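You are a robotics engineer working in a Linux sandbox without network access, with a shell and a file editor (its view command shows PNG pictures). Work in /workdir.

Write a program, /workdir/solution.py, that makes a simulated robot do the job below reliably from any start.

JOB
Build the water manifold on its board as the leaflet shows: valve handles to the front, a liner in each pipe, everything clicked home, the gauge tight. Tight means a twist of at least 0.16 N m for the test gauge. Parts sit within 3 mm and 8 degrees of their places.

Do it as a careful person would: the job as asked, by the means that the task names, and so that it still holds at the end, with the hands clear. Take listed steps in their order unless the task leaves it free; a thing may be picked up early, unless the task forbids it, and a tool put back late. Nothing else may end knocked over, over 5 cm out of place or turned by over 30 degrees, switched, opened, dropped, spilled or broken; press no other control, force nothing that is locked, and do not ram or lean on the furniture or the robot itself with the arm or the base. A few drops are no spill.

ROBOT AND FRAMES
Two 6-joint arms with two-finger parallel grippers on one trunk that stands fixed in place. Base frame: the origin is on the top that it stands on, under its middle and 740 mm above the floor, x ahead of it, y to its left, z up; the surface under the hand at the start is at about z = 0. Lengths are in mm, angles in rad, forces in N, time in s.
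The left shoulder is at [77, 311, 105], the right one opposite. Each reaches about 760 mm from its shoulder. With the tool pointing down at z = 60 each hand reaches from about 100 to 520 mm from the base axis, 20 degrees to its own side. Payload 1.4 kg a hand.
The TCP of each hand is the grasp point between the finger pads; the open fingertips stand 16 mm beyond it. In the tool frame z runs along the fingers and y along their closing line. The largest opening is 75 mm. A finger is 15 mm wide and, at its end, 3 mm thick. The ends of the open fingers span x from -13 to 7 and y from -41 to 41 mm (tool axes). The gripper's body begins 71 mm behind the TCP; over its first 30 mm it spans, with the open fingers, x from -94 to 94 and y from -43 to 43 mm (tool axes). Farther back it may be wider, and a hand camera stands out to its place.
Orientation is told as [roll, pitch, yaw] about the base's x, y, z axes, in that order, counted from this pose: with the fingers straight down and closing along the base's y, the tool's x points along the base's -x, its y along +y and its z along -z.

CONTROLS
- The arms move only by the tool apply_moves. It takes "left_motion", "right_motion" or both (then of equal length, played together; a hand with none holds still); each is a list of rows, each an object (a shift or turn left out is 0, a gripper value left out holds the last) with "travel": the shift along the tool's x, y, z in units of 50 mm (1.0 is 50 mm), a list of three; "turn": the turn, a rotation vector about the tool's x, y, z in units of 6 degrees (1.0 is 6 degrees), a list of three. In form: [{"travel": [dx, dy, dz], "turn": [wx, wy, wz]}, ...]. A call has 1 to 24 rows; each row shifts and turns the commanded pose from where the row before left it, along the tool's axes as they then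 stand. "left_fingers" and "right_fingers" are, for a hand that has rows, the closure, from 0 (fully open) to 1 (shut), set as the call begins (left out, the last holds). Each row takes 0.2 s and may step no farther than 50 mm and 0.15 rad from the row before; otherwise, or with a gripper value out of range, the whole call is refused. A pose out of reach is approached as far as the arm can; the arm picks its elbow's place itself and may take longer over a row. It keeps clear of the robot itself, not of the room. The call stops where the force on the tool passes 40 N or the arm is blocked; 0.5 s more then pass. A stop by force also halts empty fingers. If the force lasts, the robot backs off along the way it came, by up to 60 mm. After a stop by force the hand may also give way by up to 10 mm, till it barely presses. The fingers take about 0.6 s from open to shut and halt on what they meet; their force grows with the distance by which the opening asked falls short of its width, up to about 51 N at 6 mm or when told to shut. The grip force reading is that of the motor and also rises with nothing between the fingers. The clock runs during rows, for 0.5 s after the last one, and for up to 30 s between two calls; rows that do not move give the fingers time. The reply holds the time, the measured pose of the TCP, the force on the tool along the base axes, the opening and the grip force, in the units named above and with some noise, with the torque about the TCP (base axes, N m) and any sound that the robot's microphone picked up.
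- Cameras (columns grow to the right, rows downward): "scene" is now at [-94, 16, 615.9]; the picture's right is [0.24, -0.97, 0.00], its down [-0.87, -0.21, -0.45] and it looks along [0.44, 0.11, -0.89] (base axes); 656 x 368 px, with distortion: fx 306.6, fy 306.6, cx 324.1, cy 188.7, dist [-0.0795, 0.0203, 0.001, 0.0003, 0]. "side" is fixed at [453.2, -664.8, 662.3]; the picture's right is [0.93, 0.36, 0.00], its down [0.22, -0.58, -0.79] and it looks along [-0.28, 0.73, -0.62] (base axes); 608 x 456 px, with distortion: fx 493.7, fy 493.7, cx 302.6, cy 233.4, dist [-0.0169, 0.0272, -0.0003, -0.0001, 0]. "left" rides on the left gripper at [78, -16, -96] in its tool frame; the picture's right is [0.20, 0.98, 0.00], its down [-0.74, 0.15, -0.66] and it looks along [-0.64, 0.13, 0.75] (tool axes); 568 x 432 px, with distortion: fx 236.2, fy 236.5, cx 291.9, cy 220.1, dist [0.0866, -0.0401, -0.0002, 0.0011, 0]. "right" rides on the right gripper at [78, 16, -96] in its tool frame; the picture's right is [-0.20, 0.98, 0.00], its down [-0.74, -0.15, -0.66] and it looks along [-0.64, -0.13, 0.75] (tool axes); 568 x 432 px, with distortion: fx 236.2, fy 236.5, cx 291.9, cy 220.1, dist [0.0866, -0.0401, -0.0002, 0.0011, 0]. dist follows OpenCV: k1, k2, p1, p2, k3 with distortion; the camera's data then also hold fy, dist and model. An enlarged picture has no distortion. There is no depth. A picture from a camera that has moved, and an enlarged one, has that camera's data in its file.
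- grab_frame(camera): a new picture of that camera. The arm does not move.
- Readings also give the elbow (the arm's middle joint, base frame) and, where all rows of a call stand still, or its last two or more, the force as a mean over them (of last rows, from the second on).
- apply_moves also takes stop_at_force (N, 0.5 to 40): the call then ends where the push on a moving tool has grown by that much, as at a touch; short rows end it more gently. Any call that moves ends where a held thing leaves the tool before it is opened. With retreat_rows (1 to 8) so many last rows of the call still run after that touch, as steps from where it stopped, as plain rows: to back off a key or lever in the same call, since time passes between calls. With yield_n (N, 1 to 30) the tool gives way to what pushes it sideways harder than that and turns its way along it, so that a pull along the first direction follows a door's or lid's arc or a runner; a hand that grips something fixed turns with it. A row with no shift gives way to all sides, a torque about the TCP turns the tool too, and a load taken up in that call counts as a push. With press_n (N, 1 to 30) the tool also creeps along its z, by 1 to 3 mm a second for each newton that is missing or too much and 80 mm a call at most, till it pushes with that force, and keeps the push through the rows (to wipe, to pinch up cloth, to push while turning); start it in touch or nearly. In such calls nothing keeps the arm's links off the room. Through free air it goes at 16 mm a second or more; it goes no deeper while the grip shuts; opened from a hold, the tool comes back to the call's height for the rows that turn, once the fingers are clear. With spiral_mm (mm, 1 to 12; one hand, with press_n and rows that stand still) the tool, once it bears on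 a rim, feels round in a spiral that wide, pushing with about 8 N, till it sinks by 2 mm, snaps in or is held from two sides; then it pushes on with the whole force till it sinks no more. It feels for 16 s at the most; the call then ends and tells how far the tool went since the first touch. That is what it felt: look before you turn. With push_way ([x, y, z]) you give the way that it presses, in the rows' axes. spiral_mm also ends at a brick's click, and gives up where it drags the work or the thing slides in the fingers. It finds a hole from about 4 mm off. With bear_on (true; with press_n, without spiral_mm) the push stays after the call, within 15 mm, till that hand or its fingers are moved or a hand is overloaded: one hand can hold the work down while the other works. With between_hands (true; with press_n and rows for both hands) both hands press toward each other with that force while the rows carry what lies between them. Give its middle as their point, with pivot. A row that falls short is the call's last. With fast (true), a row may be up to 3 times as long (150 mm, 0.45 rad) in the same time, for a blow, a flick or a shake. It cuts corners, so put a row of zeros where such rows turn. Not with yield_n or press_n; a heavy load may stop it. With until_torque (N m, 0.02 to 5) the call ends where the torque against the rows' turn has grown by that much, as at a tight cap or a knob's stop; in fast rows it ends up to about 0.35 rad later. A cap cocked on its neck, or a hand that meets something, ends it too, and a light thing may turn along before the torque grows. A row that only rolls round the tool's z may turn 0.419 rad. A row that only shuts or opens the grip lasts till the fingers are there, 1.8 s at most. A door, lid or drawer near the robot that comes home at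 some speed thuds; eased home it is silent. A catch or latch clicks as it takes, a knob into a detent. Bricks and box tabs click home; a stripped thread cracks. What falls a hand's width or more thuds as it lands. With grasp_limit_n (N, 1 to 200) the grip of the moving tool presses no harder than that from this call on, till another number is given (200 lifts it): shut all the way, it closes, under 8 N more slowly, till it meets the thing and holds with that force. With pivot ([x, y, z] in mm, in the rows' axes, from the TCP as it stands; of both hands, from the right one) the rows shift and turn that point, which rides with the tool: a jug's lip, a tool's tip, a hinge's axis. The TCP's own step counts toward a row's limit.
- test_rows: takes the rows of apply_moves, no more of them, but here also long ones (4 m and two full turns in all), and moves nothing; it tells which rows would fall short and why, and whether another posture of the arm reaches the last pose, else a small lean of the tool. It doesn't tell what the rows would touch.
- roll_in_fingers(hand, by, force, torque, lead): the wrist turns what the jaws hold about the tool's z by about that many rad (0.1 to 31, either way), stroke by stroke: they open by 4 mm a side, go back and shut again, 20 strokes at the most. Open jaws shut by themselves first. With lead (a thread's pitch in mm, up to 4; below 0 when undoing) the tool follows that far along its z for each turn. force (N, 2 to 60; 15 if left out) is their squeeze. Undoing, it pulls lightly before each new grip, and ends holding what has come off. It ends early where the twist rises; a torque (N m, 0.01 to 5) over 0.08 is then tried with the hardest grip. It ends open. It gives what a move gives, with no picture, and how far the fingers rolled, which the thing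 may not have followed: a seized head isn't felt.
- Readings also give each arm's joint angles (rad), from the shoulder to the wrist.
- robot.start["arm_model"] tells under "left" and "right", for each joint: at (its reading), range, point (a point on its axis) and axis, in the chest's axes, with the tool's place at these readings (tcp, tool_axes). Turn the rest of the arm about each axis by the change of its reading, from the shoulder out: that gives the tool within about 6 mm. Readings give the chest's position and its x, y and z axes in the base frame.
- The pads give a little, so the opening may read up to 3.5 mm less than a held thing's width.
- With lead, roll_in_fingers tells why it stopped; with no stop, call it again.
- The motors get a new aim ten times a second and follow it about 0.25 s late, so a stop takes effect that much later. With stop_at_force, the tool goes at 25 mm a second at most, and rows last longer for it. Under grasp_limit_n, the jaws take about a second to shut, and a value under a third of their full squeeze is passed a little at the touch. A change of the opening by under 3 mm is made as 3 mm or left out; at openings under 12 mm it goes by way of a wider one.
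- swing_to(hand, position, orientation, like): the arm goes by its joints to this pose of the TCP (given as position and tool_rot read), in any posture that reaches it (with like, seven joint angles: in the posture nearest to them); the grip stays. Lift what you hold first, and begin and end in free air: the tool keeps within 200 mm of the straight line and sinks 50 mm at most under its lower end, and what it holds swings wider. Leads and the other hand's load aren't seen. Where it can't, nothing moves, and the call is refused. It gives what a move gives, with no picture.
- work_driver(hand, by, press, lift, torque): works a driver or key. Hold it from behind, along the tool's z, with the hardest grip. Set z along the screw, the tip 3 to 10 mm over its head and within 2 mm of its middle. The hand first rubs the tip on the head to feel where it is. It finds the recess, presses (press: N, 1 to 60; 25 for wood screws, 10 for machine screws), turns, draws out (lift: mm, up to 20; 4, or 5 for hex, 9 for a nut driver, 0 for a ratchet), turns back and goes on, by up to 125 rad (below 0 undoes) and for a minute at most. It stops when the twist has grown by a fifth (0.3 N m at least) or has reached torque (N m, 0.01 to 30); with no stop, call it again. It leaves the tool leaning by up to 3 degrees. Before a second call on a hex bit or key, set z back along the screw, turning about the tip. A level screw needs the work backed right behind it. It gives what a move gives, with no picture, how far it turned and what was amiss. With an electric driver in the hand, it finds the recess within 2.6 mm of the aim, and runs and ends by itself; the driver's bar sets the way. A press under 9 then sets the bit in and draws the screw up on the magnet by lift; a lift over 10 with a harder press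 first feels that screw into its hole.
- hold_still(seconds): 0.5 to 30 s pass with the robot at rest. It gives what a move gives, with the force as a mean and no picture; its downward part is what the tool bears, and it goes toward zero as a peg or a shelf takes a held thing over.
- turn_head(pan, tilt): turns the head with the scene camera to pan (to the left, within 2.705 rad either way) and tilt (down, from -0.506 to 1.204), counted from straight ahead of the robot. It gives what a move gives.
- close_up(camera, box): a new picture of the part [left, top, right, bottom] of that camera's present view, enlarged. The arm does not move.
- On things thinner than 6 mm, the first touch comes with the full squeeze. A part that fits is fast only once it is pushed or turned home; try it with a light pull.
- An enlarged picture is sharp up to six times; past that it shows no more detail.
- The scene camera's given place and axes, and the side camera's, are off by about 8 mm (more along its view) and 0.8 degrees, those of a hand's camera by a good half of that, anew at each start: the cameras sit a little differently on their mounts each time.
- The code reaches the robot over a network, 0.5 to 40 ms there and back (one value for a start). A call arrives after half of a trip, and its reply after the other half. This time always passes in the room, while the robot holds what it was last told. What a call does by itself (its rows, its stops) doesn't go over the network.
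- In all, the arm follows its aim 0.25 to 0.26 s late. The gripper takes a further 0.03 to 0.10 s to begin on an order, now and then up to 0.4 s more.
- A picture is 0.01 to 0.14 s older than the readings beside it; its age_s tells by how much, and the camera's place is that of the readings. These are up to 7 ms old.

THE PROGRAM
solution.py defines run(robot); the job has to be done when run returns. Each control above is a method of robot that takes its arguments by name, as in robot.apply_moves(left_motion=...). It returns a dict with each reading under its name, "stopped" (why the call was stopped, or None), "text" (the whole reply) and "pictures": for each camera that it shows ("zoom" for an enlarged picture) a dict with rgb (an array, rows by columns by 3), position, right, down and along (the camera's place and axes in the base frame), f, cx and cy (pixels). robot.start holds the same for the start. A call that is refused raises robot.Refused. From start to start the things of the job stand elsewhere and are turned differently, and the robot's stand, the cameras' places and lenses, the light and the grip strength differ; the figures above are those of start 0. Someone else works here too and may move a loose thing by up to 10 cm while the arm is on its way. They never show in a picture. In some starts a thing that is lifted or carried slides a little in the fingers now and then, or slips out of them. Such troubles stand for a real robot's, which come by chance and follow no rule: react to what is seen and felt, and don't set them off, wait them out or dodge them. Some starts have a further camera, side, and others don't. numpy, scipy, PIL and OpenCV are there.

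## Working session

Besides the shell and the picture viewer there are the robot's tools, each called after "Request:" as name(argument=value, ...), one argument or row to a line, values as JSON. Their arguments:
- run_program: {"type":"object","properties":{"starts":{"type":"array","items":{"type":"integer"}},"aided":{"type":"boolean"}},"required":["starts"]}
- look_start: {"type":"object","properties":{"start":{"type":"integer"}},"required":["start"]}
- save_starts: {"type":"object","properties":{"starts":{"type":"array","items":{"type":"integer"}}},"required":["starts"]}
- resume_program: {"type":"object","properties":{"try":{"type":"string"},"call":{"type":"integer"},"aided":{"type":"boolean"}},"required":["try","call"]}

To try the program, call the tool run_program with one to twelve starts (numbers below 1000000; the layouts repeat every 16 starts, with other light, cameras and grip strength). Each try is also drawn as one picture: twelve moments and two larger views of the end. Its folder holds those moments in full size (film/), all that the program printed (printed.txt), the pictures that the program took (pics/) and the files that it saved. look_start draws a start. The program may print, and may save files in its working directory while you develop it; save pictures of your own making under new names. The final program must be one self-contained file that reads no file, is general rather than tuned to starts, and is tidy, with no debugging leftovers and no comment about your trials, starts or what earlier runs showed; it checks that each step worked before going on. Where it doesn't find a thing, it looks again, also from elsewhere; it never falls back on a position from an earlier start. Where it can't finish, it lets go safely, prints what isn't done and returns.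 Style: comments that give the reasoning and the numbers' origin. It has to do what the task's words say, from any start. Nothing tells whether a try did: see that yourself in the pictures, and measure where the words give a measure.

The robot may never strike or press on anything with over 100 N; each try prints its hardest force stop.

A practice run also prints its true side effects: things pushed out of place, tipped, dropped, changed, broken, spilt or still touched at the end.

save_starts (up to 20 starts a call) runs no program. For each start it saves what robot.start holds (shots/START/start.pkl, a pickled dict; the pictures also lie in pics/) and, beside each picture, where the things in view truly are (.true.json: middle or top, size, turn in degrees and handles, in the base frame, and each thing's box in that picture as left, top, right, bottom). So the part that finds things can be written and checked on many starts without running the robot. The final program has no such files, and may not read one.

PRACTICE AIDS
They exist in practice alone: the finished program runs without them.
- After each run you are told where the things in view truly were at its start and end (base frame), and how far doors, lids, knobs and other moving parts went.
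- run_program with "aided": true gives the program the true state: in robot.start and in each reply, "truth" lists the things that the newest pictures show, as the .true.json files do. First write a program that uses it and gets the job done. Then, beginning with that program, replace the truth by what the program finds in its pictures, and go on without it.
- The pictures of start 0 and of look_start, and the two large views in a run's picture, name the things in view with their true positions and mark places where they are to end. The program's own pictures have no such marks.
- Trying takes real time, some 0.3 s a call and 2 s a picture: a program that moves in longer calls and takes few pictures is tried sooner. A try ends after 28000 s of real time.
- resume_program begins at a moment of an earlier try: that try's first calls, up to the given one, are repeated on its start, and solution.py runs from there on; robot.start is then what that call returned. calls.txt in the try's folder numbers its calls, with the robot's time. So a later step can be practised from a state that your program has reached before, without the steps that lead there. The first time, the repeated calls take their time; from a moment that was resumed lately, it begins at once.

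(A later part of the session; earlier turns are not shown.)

```bash
cd /workdir && cat src/h_plan.py src/f_rig.py
```

```text
# ---------------------------------------------------------------------------------------------
# Choosing the hand and the grasp
# ---------------------------------------------------------------------------------------------

Grip = namedtuple('Grip', 'width point pad headings alike depth push tilt')
# A move takes a part to a seat on its parent. Of the part's tilt in the fingers, a share is made up for.
Move = namedtuple('Move', 'cost hand grasp width parent seat share', defaults=[1.0])
HEADINGS = np.arange(0, 360, 15)
PITCHES = np.arange(-35, 61, 5)
ALL_PITCHES = np.arange(-180, 180, 5)

# For each kind of part: its width in the fingers; a point of it, and the point of the pads (x, z)
# that goes there; the headings from which it can be taken; the turns that leave it looking the same;
# how deep it goes into its seat; the hardest push that it may need; and the tilt at which it still enters.
GRIPS = {
    'bar': Grip(26, (0, -4, 15.5), (0, 3), (90, 270), (0,), CRADLE_TOP - CRADLE_FLOOR, 10, 0.01),
    'clamp': Grip(24, (0, 0, 10), (0.5, 9), (0, 180), (0, 180), PIN_TOP - CRADLE_TOP, 35, 0.02),
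    'gauge': Grip(50, (0, 0, 38), (0, 0), HEADINGS, HEADINGS, 10.5, 5, 0.02),
    'valve': Grip(26, (0, 0, 55), (-1, 0), (330, 345, 0, 15, 30), (0,), 20, 35, 0.02),
    'pipe': Grip(15.6, (0, 0, 70), (-1, 0), HEADINGS, HEADINGS, 21, 35, 0.03),
    'liner': Grip(15.2, (0, 0, 18.9), (1.5, 10.5), HEADINGS, HEADINGS, 18.1, 0, 0.14),
    'cap': Grip(25, (0, 0, 20), (-1, 3), HEADINGS, HEADINGS, 22, 35, 0.03),
    'hump': Grip(0, (0, 0, 17), (1, 15), HEADINGS, (0,), 12, 35, 0),    # of a clamp, under the shut fingers
}
# Further grips, with the fingertips, for parts that have fallen over: width, point, pad and headings.
RIGHTING_GRIPS = {
    'bar': [(15.4, (0, STUB_Y['blue'], 43), (0, 10.5), (0, 180))],
    'clamp': [(24, (0, 0, 6), (0, 10.5), (0, 180)), (59.6, (0, 0, 7), (0, 10), (90, 270))],
    'gauge': [(50, (0, 0, 31), (0, 8), HEADINGS)],
    'valve': [(26, (0, 0, z), (0, 8), (0, 180)) for z in (12, 52)] + [(38, (-6, 0, 50), (0, 9), (75, 90, 105, 255, 270, 285))],
    'pipe': [(15.6, (0, 0, z), (1, 10.5), HEADINGS) for z in (42, 66)],
    'liner': [(11.7, (0, 0, 8), (0, 10.5), HEADINGS)],
    'cap': [(25, (0, 0, 15), (0, 8), HEADINGS)],
}
SPARE = 14      # how much wider than a part the fingers go down round it
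HOVER = 28      # how high over its seat's mouth a part arrives
DETOUR = 4      # the cost of setting a part down on its way


def grasps(grip, pitches=PITCHES):
    """The tool's pose in the part's frame, for each pitch and heading."""
    return (shift(*grip.point) @ spin(2, HEADINGS * DEG) @ spin(1, np.pi - pitches[:, None] * DEG)
            @ shift(-grip.pad[0], 0, -grip.pad[1]))


def only(headings):
    """The cost that rules out all other headings."""
    return np.where(np.isin(HEADINGS, headings), 0, np.inf)


def tilt_in_fingers(held, grasp):
    """The turn about a held part's foot that would bring it back to the tilt of the planned grasp."""
    return as_six(inverse(held) @ inverse(grasp)) * [0, 0, 0, 1, 1, 0]


class Planner:
    def __init__(self, world):
        self.world = world
        self.failed = []    # part, hand and tool pose of the grasps that came to nothing

    def rises(self, name, pose, tools):
        """How far over its grasp the hand looks at a part, and how far it lifts it."""
        heights = carry(pose, self.world.things[name].shape.corners())[:, 2]
        look = max(Room.LOOSE_TOP, heights.max()) + 31 - tools[..., 2, 3]     # the fingertips stay 15 mm over it
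        return look, (100 if kind_of(name) == 'pipe' else 80) - heights.min()

    def lifted(self, hand, tools, rise):
        """Tool poses so much higher. Close to the shoulder, which overhangs, they slant away along the fingers' plane."""
        away = np.clip(100 - length(tools[..., :2, 3] - arm_base(hand)[:2, 3]), 0, 35) * np.minimum(rise / 40, 1.3)
        return shift(-away * tools[..., 0, 0], -away * tools[..., 1, 0], rise) @ tools

    def raised(self, hand, tools, rise):
        """Like lifted, but leaning outward where the wrist would else be at its stop."""
        poses = self.lifted(hand, tools, rise)
        beyond = self.world.read_for(hand, np.nan_to_num(posture(hand, poses), nan=1.0))[..., 3] - JOINT_HIGH[3]
        out = poses[..., :2, 3] - arm_base(hand)[:2, 3]
        yaw = np.arctan2(out[..., 1], out[..., 0])
        # Near the shoulder, only a third of a lean goes to the wrist.
        leaning = np.clip(np.maximum(beyond + 0.16, 3 * beyond + 0.21), 0, np.clip(rise / 170, 0.25, 0.5))
        turn = spin(2, yaw) @ spin(1, -leaning) @ spin(2, -yaw)
        poses[..., :3, :3] = (turn @ poses)[..., :3, :3]
        return poses

    def rate(self, room, tools, stops, opening, push=0.0, spare=1.0):
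        """The cost of each tool pose, by the joints' room and the gaps round the hand.

        Each stop is a rise over the pose and the floor that the hand has to clear there.
        """
        hand, costs = room.hand, np.zeros(tools.shape[:-2])
        for i, (rise, floor) in enumerate(stops):
            true = posture(hand, (self.raised if floor else self.lifted)(hand, tools, rise))
            live = np.isfinite(costs) & (joint_room(true) > -0.1)
            costs[~live] = np.inf
            if not live.any():
                break
            true = true[live]
            read = self.world.read_for(hand, true)
            slack = joint_room(read) - 0.035 * spare
            if push and i == 0:
                slack = np.minimum(slack, joint_room(read + give(hand, read, -push * UP)) + 0.03 * (1 - spare))
            tips, rest = room.clearance(true, opening, None, floor)
            gap = np.minimum(tips - 2 * spare, rest - 4 * spare)
            cost = 0.5 * np.exp(-np.maximum(slack, 0) / 0.04) + 1.5 * np.exp(-np.maximum(gap, 0) / 4)
            cost += abs(true[:, 4:] - [np.pi / 2, 0]) @ [0.2, 0.05]
            costs[live] += np.where((slack > 0) & (gap > 0), cost, np.inf)
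        return costs

    def taking(self, room, name, pose, grip, pitches=PITCHES):
        tools = pose @ grasps(grip, pitches)
        look, lift = self.rises(name, pose, tools)
        costs = self.rate(room, tools, [(3, 0), (25, 0), (look, Room.LOOSE_TOP), (lift, Room.LOOSE_TOP)], grip.width + SPARE)
        if kind_of(name) == 'valve':    # its turn shows best with the handle toward the camera
            costs += 0.6 * np.sin(HEADINGS * DEG) ** 2
        # The open fingers go straight down past the part, so their closing line has to be about level.
        slant = abs(tools[..., 2, 1])
        return costs + only(grip.headings) + np.where(slant < 0.35, 10 * slant ** 2, np.inf)

    def seating(self, room, name, tools, spare=1.0):
        grip = GRIPS[kind_of(name)]
        stops = [(11 if kind_of(name) == 'liner' else 4, 0), (grip.depth + 8, 0), (grip.depth + HOVER, 1)]
        # A pitched hand pushes with its weak wrist, and its camera sees the seat from the side.
        pitch = 180 - lean(tools) / DEG
        costs = self.rate(room, tools, stops, grip.width + 10, grip.push, spare) + (pitch / 25) ** 2
        if kind_of(name) == 'gauge' and spare == 1:     # the hand has to turn it upright there
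            costs += np.select([pitch < 3, pitch < 16], [0, 3], np.inf)
        return costs

    def best(self, hand, name, taking, leaving, parent, seat, turns):
        """The cheapest grasp that serves at both ends, with the part left in any of these turns."""
        grip = GRIPS[kind_of(name)]
        total = np.array([taking + np.roll(leaving, -list(HEADINGS).index(turn), 1) for turn in turns])
        turn, pitch, heading_ = np.unravel_index(total.argmin(), total.shape)
        return Move(total.min(), hand, grasps(grip)[pitch, heading_], grip.width, parent, seat @ spin(2, turns[turn] * DEG))

    def resting_places(self, room, hands):
        """A few places on the table with free room round them, the best for these arms first."""
        places = grid((120, 400, -500, 500), 10)
        free = room.gaps(places[:, None] + np.vstack([20 * circle(6), 40 * circle(12)]) + 10 * UP, -30).min(1)
        reach = np.array([length(places[:, :2] - arm_base(hand)[:2, 3]) for hand in hands])
        costs = np.where((free > 0) & (reach.min(0) > 215), abs(reach.max(0) - 300) - 4 * free, np.inf)
        for _ in range(5):
            place = places[costs.argmin()]
            if np.isfinite(costs.min()):
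                yield shift(*place)
            costs[length(places - place) < 50] = np.inf

    def relays(self, rooms, name, taking, seating, parent, seat):
        """Moves to a place on the table from which the part can be taken to its seat."""
        grip = GRIPS[kind_of(name)]
        for place in self.resting_places(rooms['left'], SIDE):
            # The part will not stand quite where it was meant to, so the way on must allow for that.
            there = {hand: [self.taking(rooms[hand], name, place @ shift(*aside), grip._replace(headings=HEADINGS))
                            for aside in 7 * circle(3)] for hand in SIDE}
            there = {hand: np.max(costs, 0) for hand, costs in there.items()}
            for turn in HEADINGS[::2] if len(grip.alike) < 3 else (0,):
                onward = min(self.best(hand, name, np.roll(there[hand], -list(HEADINGS).index(turn), 1) + only(grip.headings),
                                       seating[hand], parent, seat, grip.alike).cost for hand in SIDE)
                for hand in SIDE:
                    move = self.best(hand, name, taking[hand], there[hand], 'table', place,
                                     (turn,) if len(grip.alike) < 3 else grip.alike)
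                    yield move._replace(cost=move.cost + onward + DETOUR)

    def rightings(self, rooms, name, bias):
        """Moves that take a fallen part as nearly from its top end as the table lets the hand."""
        main = GRIPS[kind_of(name)]
        for grip in [main] + [Grip(*spare, *main[4:]) for spare in RIGHTING_GRIPS[kind_of(name)]]:
            choice = grasps(grip, ALL_PITCHES)
            for hand in SIDE:
                costs = self.taking(rooms[hand], name, self.world.pose(name), grip, ALL_PITCHES)
                costs += bias(hand, choice) + abs(ALL_PITCHES[:, None]) / 6
                yield Move(costs.min(), hand, choice.reshape(-1, 4, 4)[costs.argmin()], grip.width, 'table', None)

    def looks(self, rooms, name):
        """Moves that only bring a hand over a part."""
        pose = self.world.pose(name)
        tools = shift(*carry(pose, self.world.things[name].shape.middle()[None])[0]) @ grasps(GRIPS['hump'])
        for hand in SIDE:
            costs = self.rate(rooms[hand], tools, [(self.rises(name, pose, tools)[0], Room.LOOSE_TOP)], 40) + abs(PITCHES[:, None]) / 30
            yield Move(costs.min(), hand, inverse(pose) @ tools.reshape(-1, 4, 4)[costs.argmin()], 40 - SPARE, 'table', None)

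    def plan(self, name, parent, seat, at_work, arrived):
        """The next move of a part: to its seat, or else to a place from which it can be taken there."""
        world, grip, pose = self.world, GRIPS[kind_of(name)], self.world.pose(name)
        rooms = {hand: Room(world, hand, [name, *SIDE]) for hand in SIDE}

        def bias(hand, choice):
            """Changing arms takes time; a hand over the part keeps its turn unless another is much better."""
            def unlike(tool):
                return np.minimum(3 - np.sum((pose @ choice)[..., :3, :3] * tool[:3, :3], (2, 3)), 1)

            shunned = sum(0.5 + 3 * (unlike(tool) < 0.15) for *whose, tool in self.failed if whose == [name, hand])
            return shunned + (arrived * unlike(world.pose(hand)) if hand == at_work else 0.8 + arrived)

        def cheapest():
            return min(moves, key=lambda move: move.cost)

        taking = {hand: self.taking(rooms[hand], name, pose, grip) + bias(hand, grasps(grip)) for hand in SIDE}
        seating = {hand: self.seating(rooms[hand], name, world.pose(parent) @ seat @ grasps(grip)) for hand in SIDE}
        moves = [self.best(hand, name, taking[hand], seating[hand], parent, seat, grip.alike) for hand in SIDE]
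        if world.things[name].parent != parent:
            if cheapest().cost > DETOUR + 3 and any(np.isfinite(costs).any() for costs in taking.values()):
                moves += self.relays(rooms, name, taking, seating, parent, seat)
            if cheapest().cost == np.inf:
                # From afar a part's pose may be misjudged, so the hand first goes to look.
                moves += self.rightings(rooms, name, bias) if arrived else self.looks(rooms, name)
        if cheapest().cost == np.inf:
            raise Trouble(f'no grasp takes the {name} to its place')
        return cheapest()

    def pushing(self, name):
        """The hand, and its pose against a clamp, that pushes the clamp home."""
        tools = self.world.pose(name) @ grasps(GRIPS['hump'])
        costs = {hand: self.seating(Room(self.world, hand, [name, *SIDE]), 'hump', tools) for hand in SIDE}
        hand = min(SIDE, key=lambda hand: costs[hand].min())
        if not np.isfinite(costs[hand].min()):
            raise Trouble(f'no hand gets at the {name}')
        return hand, grasps(GRIPS['hump']).reshape(-1, 4, 4)[costs[hand].argmin()]

    def setting_down(self, room, tools, move, spare=0.3):
        return self.rate(room, tools, [(3, 0), (25, 0), (85, Room.LOOSE_TOP)], move.width + 12, 0, spare)

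    def aim(self, name, move, turns):
        """Fits a move to the way that the part now lies in the fingers. None if the arm cannot follow it."""
        world, grip = self.world, GRIPS[kind_of(name)]
        room, tool = Room(world, move.hand, [name, *SIDE]), world.pose(move.hand)
        held = inverse(tool) @ world.pose(name)
        tilt, shares = tilt_in_fingers(held, move.grasp), np.linspace(1, 0, 5)
        seats = move.seat @ spin(2, np.array(turns) * DEG)
        tools = world.pose(move.parent) @ seats[:, None] @ inverse(np.array([held @ nudge(tilt * (1 - share)) for share in shares]))
        if move.parent == 'table':
            costs = self.setting_down(room, tools, move)
        else:
            costs = self.seating(room, name, tools, 0.3)
        left = (1 - shares) * length(tilt) / grip.tilt
        costs += np.where(left <= 1, 3 * left ** 2, np.inf) + 0.3 * (np.array(turns) > 0)[:, None]
        turn, share = np.unravel_index(costs.argmin(), costs.shape)
        return move._replace(seat=seats[turn], share=shares[share]) if np.isfinite(costs.min()) else None

    def rest(self, name, move):
        """A move that sets the held part on the table, as upright as the hand can, to be taken anew."""
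        world, shape = self.world, self.world.things[name].shape
        room, held = Room(world, move.hand, [name, *SIDE]), inverse(world.pose(move.hand)) @ world.pose(name)
        turns = spin(2, HEADINGS * DEG) @ spin(1, np.pi - np.arange(-70, 71, 2.5)[:, None] * DEG) @ held
        places = [*self.resting_places(room, [move.hand]), shift(*carry(world.pose(name), shape.middle()[None])[0, :2])]
        seats = (np.array(places)[:, None, None] @ shape.grounded(turns)).reshape(-1, 4, 4)
        seats = seats[room.gaps(carry(seats, shape.skin(16)) + 6 * UP).min(1) > 4]
        tools = seats @ inverse(held)
        costs = self.setting_down(room, tools, move, 1) + lean(seats) / (3 * DEG) + ((180 - lean(tools) / DEG) / 50) ** 2
        # Should it tip over, its top end had best not point away from the arm, which cannot lean inward.
        costs += 3 * np.maximum(0, np.sum(seats[:, :3, 2] * unit(seats[:, :3, 3] - arm_base(move.hand)[:3, 3]) * [1, 1, 0], 1))
        if not np.isfinite(costs).any():
            raise Trouble(f'there is nowhere to set the {name} down')
        return move._replace(parent='table', seat=seats[costs.argmin()], share=1.0)


# ---------------------------------------------------------------------------------------------
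# Driving the arms and the cameras
# ---------------------------------------------------------------------------------------------

class Rig:
    """The robot's controls, in terms of joint postures, kept in step with the world."""
    FRICTION = 0.0045   # rad by which a joint stays behind its aim, measured in slow sweeps

    def __init__(self, robot):
        self.robot, self.world = robot, World()
        self.reply = robot.start
        self.world.note(robot.start)
        self.aim = dict(self.world.q)                       # the posture each arm is told to have
        self.sag = {hand: np.zeros(6) for hand in SIDE}     # how far it stays from that, beyond friction
        self.weight = dict.fromkeys(SIDE, 0.0)              # of what it carries
        self.stopped = set()                                # the arms whose aim is only roughly known
        self.snaps = 0                                      # how often a part was heard to go home
        self.popped = False                                 # whether one was heard to come loose again
        # Most of each first picture is the grey table, which gives the camera's white balance.
        # The lower part of a hand's picture shows the gripper.
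        self.table_colour = {camera: np.median(picture['rgb'][:260 if camera in SIDE else None].reshape(-1, 3), 0)
                             for camera, picture in robot.start['pictures'].items()}
        self.lenses = {camera: Lens(picture) for camera, picture in robot.start['pictures'].items()}

    def call(self, control, **arguments):
        reply = getattr(self.robot, control)(**arguments)
        if 'left_position' in reply:
            self.reply = reply
            self.world.note(reply)
            heard = ' '.join(line for line in reply['text'].splitlines() if line.startswith('heard'))
            self.snaps += 'snap' in heard or 'click' in heard
            self.popped |= 'pop' in heard
            for name, thing in self.world.things.items():
                if thing.slot and thing.parent in SIDE and (
                        self.world.opening[thing.parent] < 6 or 'left the tool' in (reply['stopped'] or '')):
                    self.lose_aim(thing.parent)
                    self.weight[thing.parent], thing.parent = 0.0, None
                    raise Slip(f'the {name} slipped out of the fingers')
        return reply

    def lose_aim(self, hand):
        """After a stop, the arm is aimed at about where it is."""
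        self.aim[hand], self.sag[hand] = self.world.q[hand], np.zeros(6)
        self.stopped.add(hand)

    def find_aim(self, hand):
        """Rows count from the aim, so it has to be known exactly: a swing to the present pose sets it."""
        self.stopped.discard(hand)
        q, reply = self.world.q[hand], self.reply
        self.call('swing_to', hand=hand, position=list(reply[hand + '_position']),
                  orientation=list(reply[hand + '_tool_rot']), like=list(reply[hand + '_joint angles']))
        self.aim[hand], self.sag[hand] = q, np.zeros(6)

    def play(self, hand, postures, opening=None, **options):
        """Sends these postures as rows, split where a step is too long. Tells whether all ran."""
        if opening is not None:
            options[hand + '_fingers'] = float(np.clip(1 - opening / 75, 0, 1))
        rows, aims, last = [], [], self.aim[hand]
        for q in np.clip(postures, JOINT_LOW, JOINT_HIGH):
            step = as_six(inverse(tool_pose(hand, last)) @ tool_pose(hand, q))
            parts = int(max(length(step[:3]) / 46, length(step[3:]) / 0.142)) + 1
            for aim in np.linspace(last, q, parts + 1)[1:]:
                step = as_six(inverse(tool_pose(hand, last)) @ tool_pose(hand, aim))
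                rows.append({'travel': (step[:3] / 50).tolist(), 'turn': (step[3:] / (6 * DEG)).tolist()})
                aims.append(aim)
                last = aim
        for first in range(0, len(rows), 24):
            reply = self.call('apply_moves', **{hand + '_motion': rows[first:first + 24]}, **options)
            self.aim[hand] = aims[first:first + 24][-1]
            if reply['stopped']:
                self.lose_aim(hand)
                return False
            if 'out of reach' in reply['text']:
                self.stopped.add(hand)
        return True

    def leg(self, hand, a, b, pace):
        """Rows for a straight joint move that eases in and out, at most `pace` mm a row."""
        poses = tool_pose(hand, np.linspace(a, b, 12))
        steps = np.array([as_six(step) for step in inverse(poses[:-1]) @ poses[1:]])
        rate = 11 * max(length(steps[:, :3]).max() / pace, length(steps[:, 3:]).max() / 0.14)
        speeds = np.r_[0.4, np.ones(max(0, int(np.ceil(rate - 0.8)))), 0.4]
        return list(a + np.outer(np.cumsum(speeds) / speeds.sum(), b - a))

    def glide(self, hand, postures, pace=44, opening=None):
        rows, last = [], self.aim[hand]
        for q in postures:
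            rows += self.leg(hand, last, q, pace)
            last = q
        return self.play(hand, rows + [last], opening)

    def lead(self, hand, q, push=0.0):
        """The aim that holds a posture, with the load, and with a push straight down."""
        return q + self.sag[hand] + give(hand, self.world.true_posture(hand, q), (self.weight[hand] - push) * UP)

    def travel(self, hand, goal, opening=None, load=None):
        """Goes round all obstacles to a true posture."""
        world = self.world
        if hand in self.stopped:
            self.find_aim(hand)
        route = Room(world, hand).route(world.true_posture(hand), goal, opening or world.opening[hand], load)
        if route is None:
            raise Trouble(f'the {hand} arm has no free way')
        self.sag[hand] = np.clip(self.sag[hand], -0.015, 0.015)
        aims = [self.lead(hand, world.read_for(hand, q)) for q in route]
        if not self.glide(hand, aims, 32 if load else 44, None if load else opening):
            raise Trouble(f'the {hand} arm was stopped on its way')

    def park(self, hand, stance=PARKED):
        if abs(self.aim[hand] - stance).max() > 0.1:
            if 'board' in self.world.frames():
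                self.travel(hand, self.world.true_posture(hand, stance))
            else:
                self.glide(hand, [np.r_[yaw, RAISED] for yaw in (self.aim[hand][0], -1.9)] + [PARKED])

    def reach(self, hand, poses):
        true = posture(hand, poses)
        if np.isnan(true).any():
            raise Trouble(f'the {hand} arm does not reach there')
        return true

    def postures(self, hand, poses):
        """The readings at which the tool truly has these poses."""
        return self.world.read_for(hand, self.reach(hand, poses))

    def follow(self, hand, poses, push=0.0):
        """Takes the tool through true poses, each joint aimed ahead by its friction. Returns their lag."""
        path = self.postures(hand, poses)
        ways = path - np.vstack([self.world.q[hand]] * 3 + [path])[:-3]
        if not self.play(hand, self.lead(hand, path, push) + self.FRICTION * np.clip(ways / 0.004, -1, 1)):
            raise Trouble(f'the {hand} arm was stopped')
        return path[-1] - self.world.q[hand]

    def steer(self, hand, pose, pace=15, free=True):
        """Moves the tool in a straight line. In free air, what it misses by is learned as sag."""
        before, start = self.world.q[hand], self.world.pose(hand)
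        step = as_six(inverse(start) @ pose)
        n = int(max(length(step[:3]) / pace, length(step[3:]) / 0.1)) + 1
        shares = np.r_[np.arange(1, n), n - 0.3, n] / n if n > 1 else [1.0]
        lag = self.follow(hand, np.array([start @ nudge(step * share) for share in shares]))
        if free:
            self.sag[hand] += np.where(abs(self.world.q[hand] - before) > 0.005, 0.7, 0.3) * lag

    def servo(self, hand, pose, within, points=np.zeros((1, 3)), pace=15):
        """Steers until these points of the tool are so near their places sideways, and nearly so in height."""
        for _ in range(5):
            self.steer(hand, pose, pace)
            miss = carry(self.world.pose(hand), points) - carry(pose, points)
            if length(miss[:, :2]).max() < within and abs(miss[:, 2]).max() < 1 + within:
                break
        return miss

    def set_fingers(self, hand, opening, squeeze=200):
        self.play(hand, [self.aim[hand]], opening, grasp_limit_n=squeeze)
        return self.world.opening[hand]

    def press(self, hand, pose, snaps):
        """Pushes down toward a pose in steps of 5 N till more snaps than so many are heard, and eases off."""
        q, push = self.postures(hand, pose), 0
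        # The robot itself stops at a reading of 40 N, so the last steps are smaller.
        while self.snaps <= snaps and push < 60 and length(self.reply[hand + '_force']) < 38.5:
            step = 5 if length(self.reply[hand + '_force']) < 32 else 2
            push += step
            if not self.play(hand, [self.lead(hand, q, push - step / 2), self.lead(hand, q, push)]):
                return
        self.play(hand, [self.lead(hand, q, rest) for rest in np.linspace(push, 1.5, 5)[1:]])

    def view(self, camera, picture=None):
        """A new picture, or the given one, ready for matching."""
        picture = picture or self.call('grab_frame', camera=camera)['pictures'][camera]
        self.world.age()
        if camera == 'scene':
            axes, _, back = np.linalg.svd(np.array([picture['right'], picture['down'], picture['along']], float).T)
            self.world.head = shift(*picture['position'])
            self.world.head[:3, :3] = axes @ back
        return View(camera, picture, self.table_colour[camera])

    def box(self, camera, points):
        """The part of a camera's view in which these points lie."""
        lens = self.lenses[camera]
        pixels = lens.pixels(carry(inverse(self.world.pose(camera + ' camera')), points))
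        low, high = np.clip(pixels.min(0), 0, lens.size), np.clip(pixels.max(0), 0, lens.size)
        half = lens.size / 2 * np.clip(((high - low) / lens.size).max(), 1 / 6, 1)
        middle = np.clip((low + high) / 2, half, lens.size - half)
        return np.r_[middle - half, middle + half].tolist()

    def enlarged(self, camera, box):
        reply = self.call('close_up', camera=camera, box=box)
        self.world.age()
        return View(camera, reply['pictures']['zoom'], self.table_colour[camera])
```

```bash
cd /workdir && cat s.sh o.sh mk.sh res.sh; cat dev/x4.py dev/harness.py dev/lib.py; ls runs | tail -12; ls runs/039_start29 | head -80 | tr '\n' ' '
```

```text
#!/bin/bash
# s.sh run[_startN]: only what is out of the ordinary
for d in runs/$1*; do echo "== $d"; grep -v "  fit \|  steer \|checkpoint\|  push \| sight \| cross \| lowered\| pressed 1\| heard: snap\( |.*\)*$\|>> [a-z_]* stops so far\| aim (\| plan \| picked \|[0-9] HOME " $d/out.txt | sed 's/true@.*//; s/\.0\([], ]\)/\1/g; s/  */ /g; s/\[ /[/g' | cut -c1-${2:-140} | uniq -f2 -c | sed 's/^ *1 //' | head -${3:-30}; done
#!/bin/bash
# o.sh run[_startN] [width]: the log without the fine print
d=runs/$1; [ -d $d ] || d=$(ls -d runs/$1* | head -1)
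grep -v "  fit \|  steer \|checkpoint\|  push " /workdir/$d/out.txt | sed 's/true@[0-9]* //g; s/\.0\([], ]\)/\1/g; s/  */ /g; s/\[ /[/g' | cut -c1-${2:-170}
#!/bin/bash
# mk.sh [dev file]: builds solution.py; with a dev file the harness is appended
cd /workdir; if [ -n "$1" ]; then cat src/*.py dev/harness.py dev/$1.py > solution.py; else cat src/*.py > solution.py; fi; python3 -m py_compile solution.py
#!/bin/bash
# res.sh dev run call [extra python]: builds a solution that resumes from a checkpoint
cd /workdir; ./mk.sh $1; echo "RESUME='$(ls -d /workdir/runs/$2* | head -1)/state_$(printf %03d $3).pkl'; $4" >> solution.py; grep -n "^ *[0-9]" runs/$2*/calls.txt | tail -1 | cut -c1-100
def off(name):
    o=_JOB.offset(name); return 'off %s'%((o*[1,1,1,1e3,1e3,1e3]).round(1))
def wrapm(cls,m,after):
    f=getattr(cls,m)
    def g(s,*a,**k):
        r=f(s,*a,**k); after(r,*a); return r
    setattr(cls,m,g)
def print(*a): pr('PRINT',*a)
def hold(name):
    return 'hold %s'%((as_six(_JOB.move.grasp@_JOB.held(name))*[1,1,1,1/DEG,1/DEG,1/DEG]).round(1))
wrapm(Job,'take',lambda r,name,*a:(pr('picked',name,'width',_JOB.world.opening[_JOB.hand],hold(name)),checkpoint(name+' picked',name=name)))
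wrapm(Job,'sight',lambda r,name,*c:pr('sight',off(name),hold(name),true_of(name)))
wrapm(Finder,'cross_check',lambda r,name:pr('cross',off(name),true_of(name),true_of(_JOB.move.parent)))
wrapm(Job,'lower',lambda r,name:pr('lowered',off(name)))
wrapm(Planner,'aim',lambda r,name,m,t:(r is None or r.share<1 or not np.allclose(r.seat,m.seat)) and pr('aim',r and (r.parent,r.share,round(heading(inverse(m.seat)@r.seat)/DEG))))
wrapm(Job,'is_home',lambda r,name:pr('HOME' if r else 'NOT HOME',name,off(name) if _JOB.finder.known(name) else '',true_of(name)))
wrapm(Job,'fit',lambda r,name,*a:checkpoint(name+' done',name=name,done=1))
wrapm(Job,'back_off',lambda r,name:checkpoint(name+' backed off',name=name))
wrapm(Finder,'survey',lambda r:(save_first(_JOB),checkpoint('survey')))
_play=Rig.play; _PRESS=[0]
def _pl(s,hand,*a,**k):
    r=_play(s,hand,*a,**k)
    if _PRESS[0]: pr('  push',s.reply[hand+'_force'],s.reply[hand+'_wrist_torque'],(s.world.pose(hand)[:3,3]-_PRESS[0][0][:3,3]).round(1))
    return r
Rig.play=_pl; _press=Rig.press
def _pr(s,hand,pose,n):
    _PRESS[0]=(pose,) if PUSHLOG else 0
    try: r=_press(s,hand,pose,n)
    finally: _PRESS[0]=0
    pr('pressed',s.snaps-n); return r
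Rig.press=_pr
_tinit=Trouble.__init__
VERB=0; LAST=20; PUSHLOG=1; HOOK=None
wrapm(Job,'push_home',lambda r,name:pr('pushed home',name))
wrapm(Finder,'look_again',lambda r,name:pr('looked again',name,_JOB.finder.known(name) and (_JOB.world.things[name].parent,as_six(_JOB.world.pose(name)).round(2),true_of(name))))
_run=run; _steps=steps; _Job=Job
def run(robot):
    global Job, steps
    job,S=start_job(robot); todo=list(_steps())[:LAST]
    if S:
        job.finder.survey=lambda:None
        if 'name' in S:
            k=[t[0] for t in todo].index(S['name'])+('done' in S or 'move' not in S); job.done=[t[0] for t in todo[:k]]; todo=todo[k:]
    steps=lambda:todo; Job=lambda robot:job
    try:
        if HOOK: HOOK(job)
        _run(robot)
    except Exception: pr(traceback.format_exc())
    pr('END cpu %.0f'%time.process_time())


# ==== DEV HARNESS ====
import pickle, time, traceback, os
np.set_printoptions(precision=2, suppress=True, linewidth=170)
_OUT = open('out.txt', 'w'); _T0 = time.time(); _TAP = None; _JOB = None; RESUME = None; VERB = 1
import builtins
def pr(*a): builtins.print('%3d %4.0f' % (_TAP.n, _TAP.t), *a, file=_OUT, flush=True)
_USUAL = ('stops so far', 'hardest press', 'left joints allow', 'right joints allow', 't:', 'left_', 'right_', 'chest', 'head pan')
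class Tap:
    def __init__(s, robot):
        global _TAP; _TAP = s
        s.r, s.start, s.Refused = robot, robot.start, robot.Refused; s.n = s.n0 = 0; s.t = 0; s.truth = {}; s.keep('start', {}, robot.start)
    def keep(s, name, k, r):
        r = dict(r); s.t = r.get('t', s.t)
        for t in r.get('truth') or []: s.truth.setdefault(t['name'], {})[s.n] = s.truth.get(t['name'], {}).get(s.n, []) + [t]
        if r.get('pictures'):
            r['pictures'] = {c: dict(p, rgb=cv2.imencode('.png', p['rgb'])[1]) for c, p in r['pictures'].items() if c != 'side'}
        with open('log.pkl', 'ab') as f: pickle.dump((name, k, r), f)
    def __getattr__(s, name):
        if name.startswith('__'): raise AttributeError(name)
        def f(**k):
            r = getattr(s.r, name)(**k); s.n += 1; s.keep(name, k, r)
            odd = [l for l in r['text'].split('\n') if l and not l.startswith(_USUAL)]
            if odd and name not in ('grab_frame', 'close_up'): pr('>>', name, ' | '.join(odd)[:500])
            return r
        return f
_TRUE = {'bar': 'brass manifold bar', 'clamp': 'saddle clamp', 'gauge': 'test gauge', 'liner': 'pipe liner'}
def true_of(name):
    k = kind_of(name); c = name.split()[0]
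    if name == 'gauge2':
        n = max(_TAP.truth['test gauge']); t = _TAP.truth['test gauge'][n][0]; return 'true@%d %s yaw %s tilt %s z %s' % (n, t['centre'], t['yaw'], t['tilt'], t['foot_top_z'])
    key = _TRUE.get(k) or {'valve': c + ' ball valve', 'pipe': c + ' pipe length'}.get(k)
    if key not in _TAP.truth or not _JOB.finder.known(name): return ''
    n = max(_TAP.truth[key]); mid = carry(_JOB.world.pose(name), _JOB.world.things[name].shape.middle()[None])[0]
    t = min(_TAP.truth[key][n], key=lambda t: length(mid - t['centre']))
    return 'true@%d %s yaw %s tilt %s z %s est %s' % (n, t['centre'], t['yaw'], t['tilt'], t['foot_top_z'], mid.round(1))
def dump_state(job):
    w, r = job.world, job.rig
    return dict(state=w.state.copy(), cover=w.cover.copy(), things={n: (t.parent, t.pose) for n, t in w.things.items()}, slots={n: t.slot for n, t in w.things.items()}, q=dict(w.q), opening=dict(w.opening), head=w.head,
                aim=dict(r.aim), sag={h: v.copy() for h, v in r.sag.items()}, weight=dict(r.weight), table=r.table_colour, lenses={c:dict(vars(l)) for c,l in r.lenses.items()}, hand=job.hand, n=_TAP.n, i=_TAP.n - _TAP.n0)
def load_state(job, S):
    w, r = job.world, job.rig
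    w.state, w.cover, w.q, w.opening, w.head = S['state'].copy(), S['cover'].copy(), dict(S['q']), dict(S['opening']), S['head']
    for n, (p, T) in S['things'].items(): w.things[n].parent, w.things[n].pose, w.things[n].slot = p, T, S['slots'][n]
    if RESUME and os.path.exists(os.path.dirname(RESUME)+'/first.pkl'): job.finder.boxes, job.finder.first_seen = pickle.load(open(os.path.dirname(RESUME)+'/first.pkl','rb')); save_first(job)
    if 'astray' in S: job.finder.astray, job.finder.stands, job.finder.empty, job.origin = S['astray']
    r.aim, r.sag, r.weight, r.table_colour, job.hand = dict(S['aim']), dict(S['sag']), dict(S['weight']), S['table'], S['hand']
    for c,p in pickle.load(open('/workdir/shots/0/start.pkl','rb'))['pictures'].items():
        r.lenses[c]=Lens(p)
        if c in S.get('lenses',{}): vars(r.lenses[c]).update(S['lenses'][c])
    if S.get('move'): m=list(S['move']); job.move=Move(*(m if len(m)==7 else m[:3]+[GRIPS[kind_of(S['name'])].width]+m[3:]))
    job.done=list(S.get('done_list',())); job.fast=set(S.get('fast',())); r.stopped=set(S.get('stopped',()))
def save_first(job): pickle.dump((job.finder.boxes, job.finder.first_seen), open('first.pkl','wb'))
def checkpoint(tag, **more):
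    pickle.dump(dict(dump_state(_JOB), move=_JOB.move and tuple(_JOB.move), fast=set(_JOB.fast), done_list=list(_JOB.done), stopped=set(_JOB.rig.stopped), astray=(_JOB.finder.astray,_JOB.finder.stands,_JOB.finder.empty,_JOB.origin), **more), open('state_%03d.pkl' % _TAP.n, 'wb')); pr('== checkpoint', tag)
def start_job(robot):
    global _JOB
    tap = Tap(robot)
    if RESUME: tap.start = dict(robot.start, pictures={})
    _JOB = Job(tap); S = None
    if RESUME: S = pickle.load(open(RESUME, 'rb')); load_state(_JOB, S); tap.n = tap.n0 = S['n']
    return _JOB, S
_vinit = View.__init__
def _vi(s, camera, picture, table):
    _vinit(s, camera, picture, table); s.raw = picture['rgb']; s.n = _TAP.n; s.over = None
    if _JOB.hand:
        with open('views.pkl', 'ab') as f: pickle.dump(('before', s.n, camera, small(dump_state(_JOB))), f)
def small(S): return dict(S, cover=S['cover'].astype(np.float32))
View.__init__ = _vi
_fit = World.fit
def _f(s, view, names):
    m = _fit(s, view, names); m.view = view
    if view.camera != 'scene' or VERB > 1 or _JOB.hand:
        pr('   fit', view.camera, 'strain %.1f' % m.strain, '; '.join('%s %d/%d/%d' % (n, 100 * m.shown[n], 100 * m.edges[n], 100 * m.colour[n]) for n in names if m.shown[n] > .05))
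    return m
World.fit = _f
_acc = World.accept
def _a(s, m):
    _acc(s, m); v = m.view; sc = 1.6
    if v.over is None: v.over = cv2.resize(np.ascontiguousarray(v.raw[:, :, ::-1]), None, fx=sc, fy=sc, interpolation=cv2.INTER_CUBIC)
    for p, h in zip(m.samples.pixels, m.hit): cv2.circle(v.over, tuple(int(a) for a in ((p + .5) * sc - .5) * 16), 13, (0, 255, 0) if h else (255, 0, 255), -1, cv2.LINE_AA, 4)
    cv2.imwrite('fit_%03d.jpg' % v.n, v.over)
    if _JOB.hand:
        with open('views.pkl', 'ab') as f: pickle.dump(('after', v.n, v.camera, dict(dump_state(_JOB), cover=None, names=[n for n in m.edges if m.sound(n)])), f)
World.accept = _a
_steer = Rig.steer
def _s(s, hand, pose, *a, **k):
    r = _steer(s, hand, pose, *a, **k); T = s.world.pose(hand)
    if VERB: pr('   steer', hand[0], pose[:3, 3].round(0), 'miss', (T[:3, 3] - pose[:3, 3]).round(1), (as_six(T @ inverse(pose))[3:] * 1e3).round(0), 'sag', (s.sag[hand] * 1e3).round(0), 'F', s.reply[hand + '_force'], a[1:] or '', k or '')
    return r
Rig.steer = _s
_plan = Planner.plan
def _p(s, name, *a):
    m = _plan(s, name, *a); pr('plan', name, m.hand, '%.2f' % m.cost, 'pitch', round(180 - lean(m.grasp) / DEG), m.parent, true_of(name)); return m
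Planner.plan = _p
import glob,pickle,json,time,sys,os
for _f in sorted(glob.glob('/workdir/src/*.py')): exec(compile(open(_f).read(),_f,'exec'))
np.set_printoptions(precision=3,suppress=True,linewidth=170)
def draw(view,rgb,samples,hit=None,sc=1.6,extra=None):
    m=cv2.resize(np.ascontiguousarray(rgb[:,:,::-1]),None,fx=sc,fy=sc,interpolation=cv2.INTER_CUBIC)
    def dot(p,c,r=14):
        if abs(p).max()<5000: cv2.circle(m,tuple(int(a) for a in ((p+.5)*sc-.5)*16),r,c,-1,cv2.LINE_AA,4)
    if samples is not None:
        for i,p in enumerate(samples.pixels): dot(p,(0,255,0) if hit is None or hit[i] else (255,0,255))
    if extra is not None:
        for p in extra: dot(p,(255,255,0))
    return m
def head_pose(pic):
    A=np.array([pic['right'],pic['down'],pic['along']],float); u,_,v=np.linalg.svd(A); T=shift(*pic['position']); T[:3,:3]=(u@v).T; return T
def truth(s):
    T={}
    for f in sorted(glob.glob(f'/workdir/shots/{s}/pics/*.true.json')):
        for t in json.load(open(f))['things']: T[(t['name'],tuple(t['centre']))]=t
    return list(T.values())
def mont(ims,cols,name,w=None):
    w=w or ims[0].shape[1]; ims=[cv2.resize(m,(w,int(w*m.shape[0]/m.shape[1])),interpolation=cv2.INTER_AREA) for m in ims]; rows=[]
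    for i in range(0,len(ims),cols):
        r=ims[i:i+cols]; H=max(m.shape[0] for m in r)
        rows.append(np.hstack([np.pad(m,((0,H-m.shape[0]),(0,0),(0,0))) for m in r]+[np.zeros((H,w,3),np.uint8)]*(cols-len(r))))
    cv2.imwrite(name,np.vstack(rows))
def load_log(d):
    L=[]
    with open(os.path.join(d,'log.pkl'),'rb') as f:
        while True:
            try: L.append(pickle.load(f))
            except EOFError: return L
def unpack(r):
    r=dict(r)
    if r.get('pictures'): r['pictures']={c:dict(p,rgb=cv2.imdecode(p['rgb'],1)) for c,p in r['pictures'].items()}
    return r
class Replay:
    Refused=Exception
    def __init__(s,d): s.L=load_log(d); s.start=unpack(s.L[0][2]); s.i=0
    def __getattr__(s,name):
        def f(**k):
            j=s.i+1
            while j<len(s.L) and s.L[j][0]!=name and name!='apply_moves': j+=1
            if j<len(s.L) and s.L[j][0]==name: s.i=j
            return unpack(s.L[s.i][2])
        return f
_V=View
class View(_V):
    def __init__(s,c,p,t): _V.__init__(s,c,p,t); s.table=t; s.raw=p['rgb']
def rundir(n): return f'/workdir/runs/{n}' if os.path.isdir(f'/workdir/runs/{n}') else sorted(glob.glob(f'/workdir/runs/{n}*'))[0]
def load_state(job,S):
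    w,r=job.world,job.rig
    w.state,w.q,w.opening,w.head=S['state'].copy(),dict(S['q']),dict(S['opening']),S['head']
    if S['cover'] is not None: w.cover=S['cover'].astype(float)
    for n,(p,T) in S['things'].items(): w.things[n].parent,w.things[n].pose,w.things[n].slot=p,T,S.get('slots',{}).get(n,w.things[n].slot)
    if 'astray' in S: job.finder.astray,job.finder.stands,job.finder.empty,job.origin=S['astray']
    r.aim,r.sag,r.weight,r.table_colour,job.hand=dict(S['aim']),dict(S['sag']),dict(S['weight']),S['table'],S['hand']
def load_all(f):
    L=[]
    with open(f,'rb') as f:
        while True:
            try: L.append(pickle.load(f))
            except EOFError: return L
def job_at(run,n):
    d=rundir(run); L=load_log(d)
    class R: start=dict(unpack(L[0][2]),pictures={}); Refused=KeyError
    job=Job(R); S=pickle.load(open(f'{d}/state_{n:03d}.pkl','rb')); load_state(job,S); return job,S,L
def table(c):
    for p,row in zip(PITCHES,c):
        if np.isfinite(row).any(): print('%4d'%p,' '.join('%3.1f'%min(v,9.9) if np.isfinite(v) else ' . ' for v in row))
def view_at(run,n,first=0,tag='before'):
    d=rundir(run); L=load_log(d)
    class R: start=dict(unpack(L[0][2]),pictures={}); Refused=KeyError
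    job=Job(R); V=[v for v in load_all(d+'/views.pkl') if v[1]==n and v[0]=='before'][0]; S=V[3]; load_state(job,S)
    r=unpack(L[S['i']][2]); p=r['pictures'].get('zoom') or r['pictures'][V[2]]
    return job,View(V[2],p,job.rig.table_colour[V[2]])
def crop(m,c,half,sc=1.6):
    c=(np.array(c)*sc).astype(int); h=int(half*sc); return cv2.getRectSubPix(m,(2*h,2*h),tuple(float(a) for a in c))
_LOGS={}
def pic(run,n):
    if run not in _LOGS: _LOGS[run]=load_log(rundir(run))
    p=unpack(_LOGS[run][n][2])['pictures']; return (p.get('zoom') or list(p.values())[0])
def bgr(p): return np.ascontiguousarray(p['rgb'][:,:,::-1])
036_start9
037_start25
037_start27
037_start28
037_start29
037_start30
037_start31
038_start15
039_start25
039_start28
039_start29
039_start31
calls.txt film film.png first.pkl fit_000.jpg fit_002.jpg fit_005.jpg fit_007.jpg fit_008.jpg fit_009.jpg fit_010.jpg fit_011.jpg fit_012.jpg fit_013.jpg fit_016.jpg fit_023.jpg fit_025.jpg fit_028.jpg fit_036.jpg fit_044.jpg fit_046.jpg fit_053.jpg fit_055.jpg fit_057.jpg fit_061.jpg fit_073.jpg fit_075.jpg fit_082.jpg fit_084.jpg fit_088.jpg fit_096.jpg fit_108.jpg fit_110.jpg fit_118.jpg fit_120.jpg fit_122.jpg fit_128.jpg fit_200.jpg fit_202.jpg fit_209.jpg fit_211.jpg fit_215.jpg fit_223.jpg fit_235.jpg fit_237.jpg fit_244.jpg fit_246.jpg fit_250.jpg fit_258.jpg fit_271.jpg fit_273.jpg fit_275.jpg fit_277.jpg fit_288.jpg fit_292.jpg fit_296.jpg fit_301.jpg fit_302.jpg fit_304.jpg fit_305.jpg fit_312.jpg fit_314.jpg fit_327.jpg fit_328.jpg fit_333.jpg fit_334.jpg fit_335.jpg fit_342.jpg fit_343.jpg fit_349.jpg fit_354.jpg fit_355.jpg fit_356.jpg fit_364.jpg fit_367.jpg fit_368.jpg fit_369.jpg fit_371.jpg fit_376.jpg fit_379.jpg 
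```

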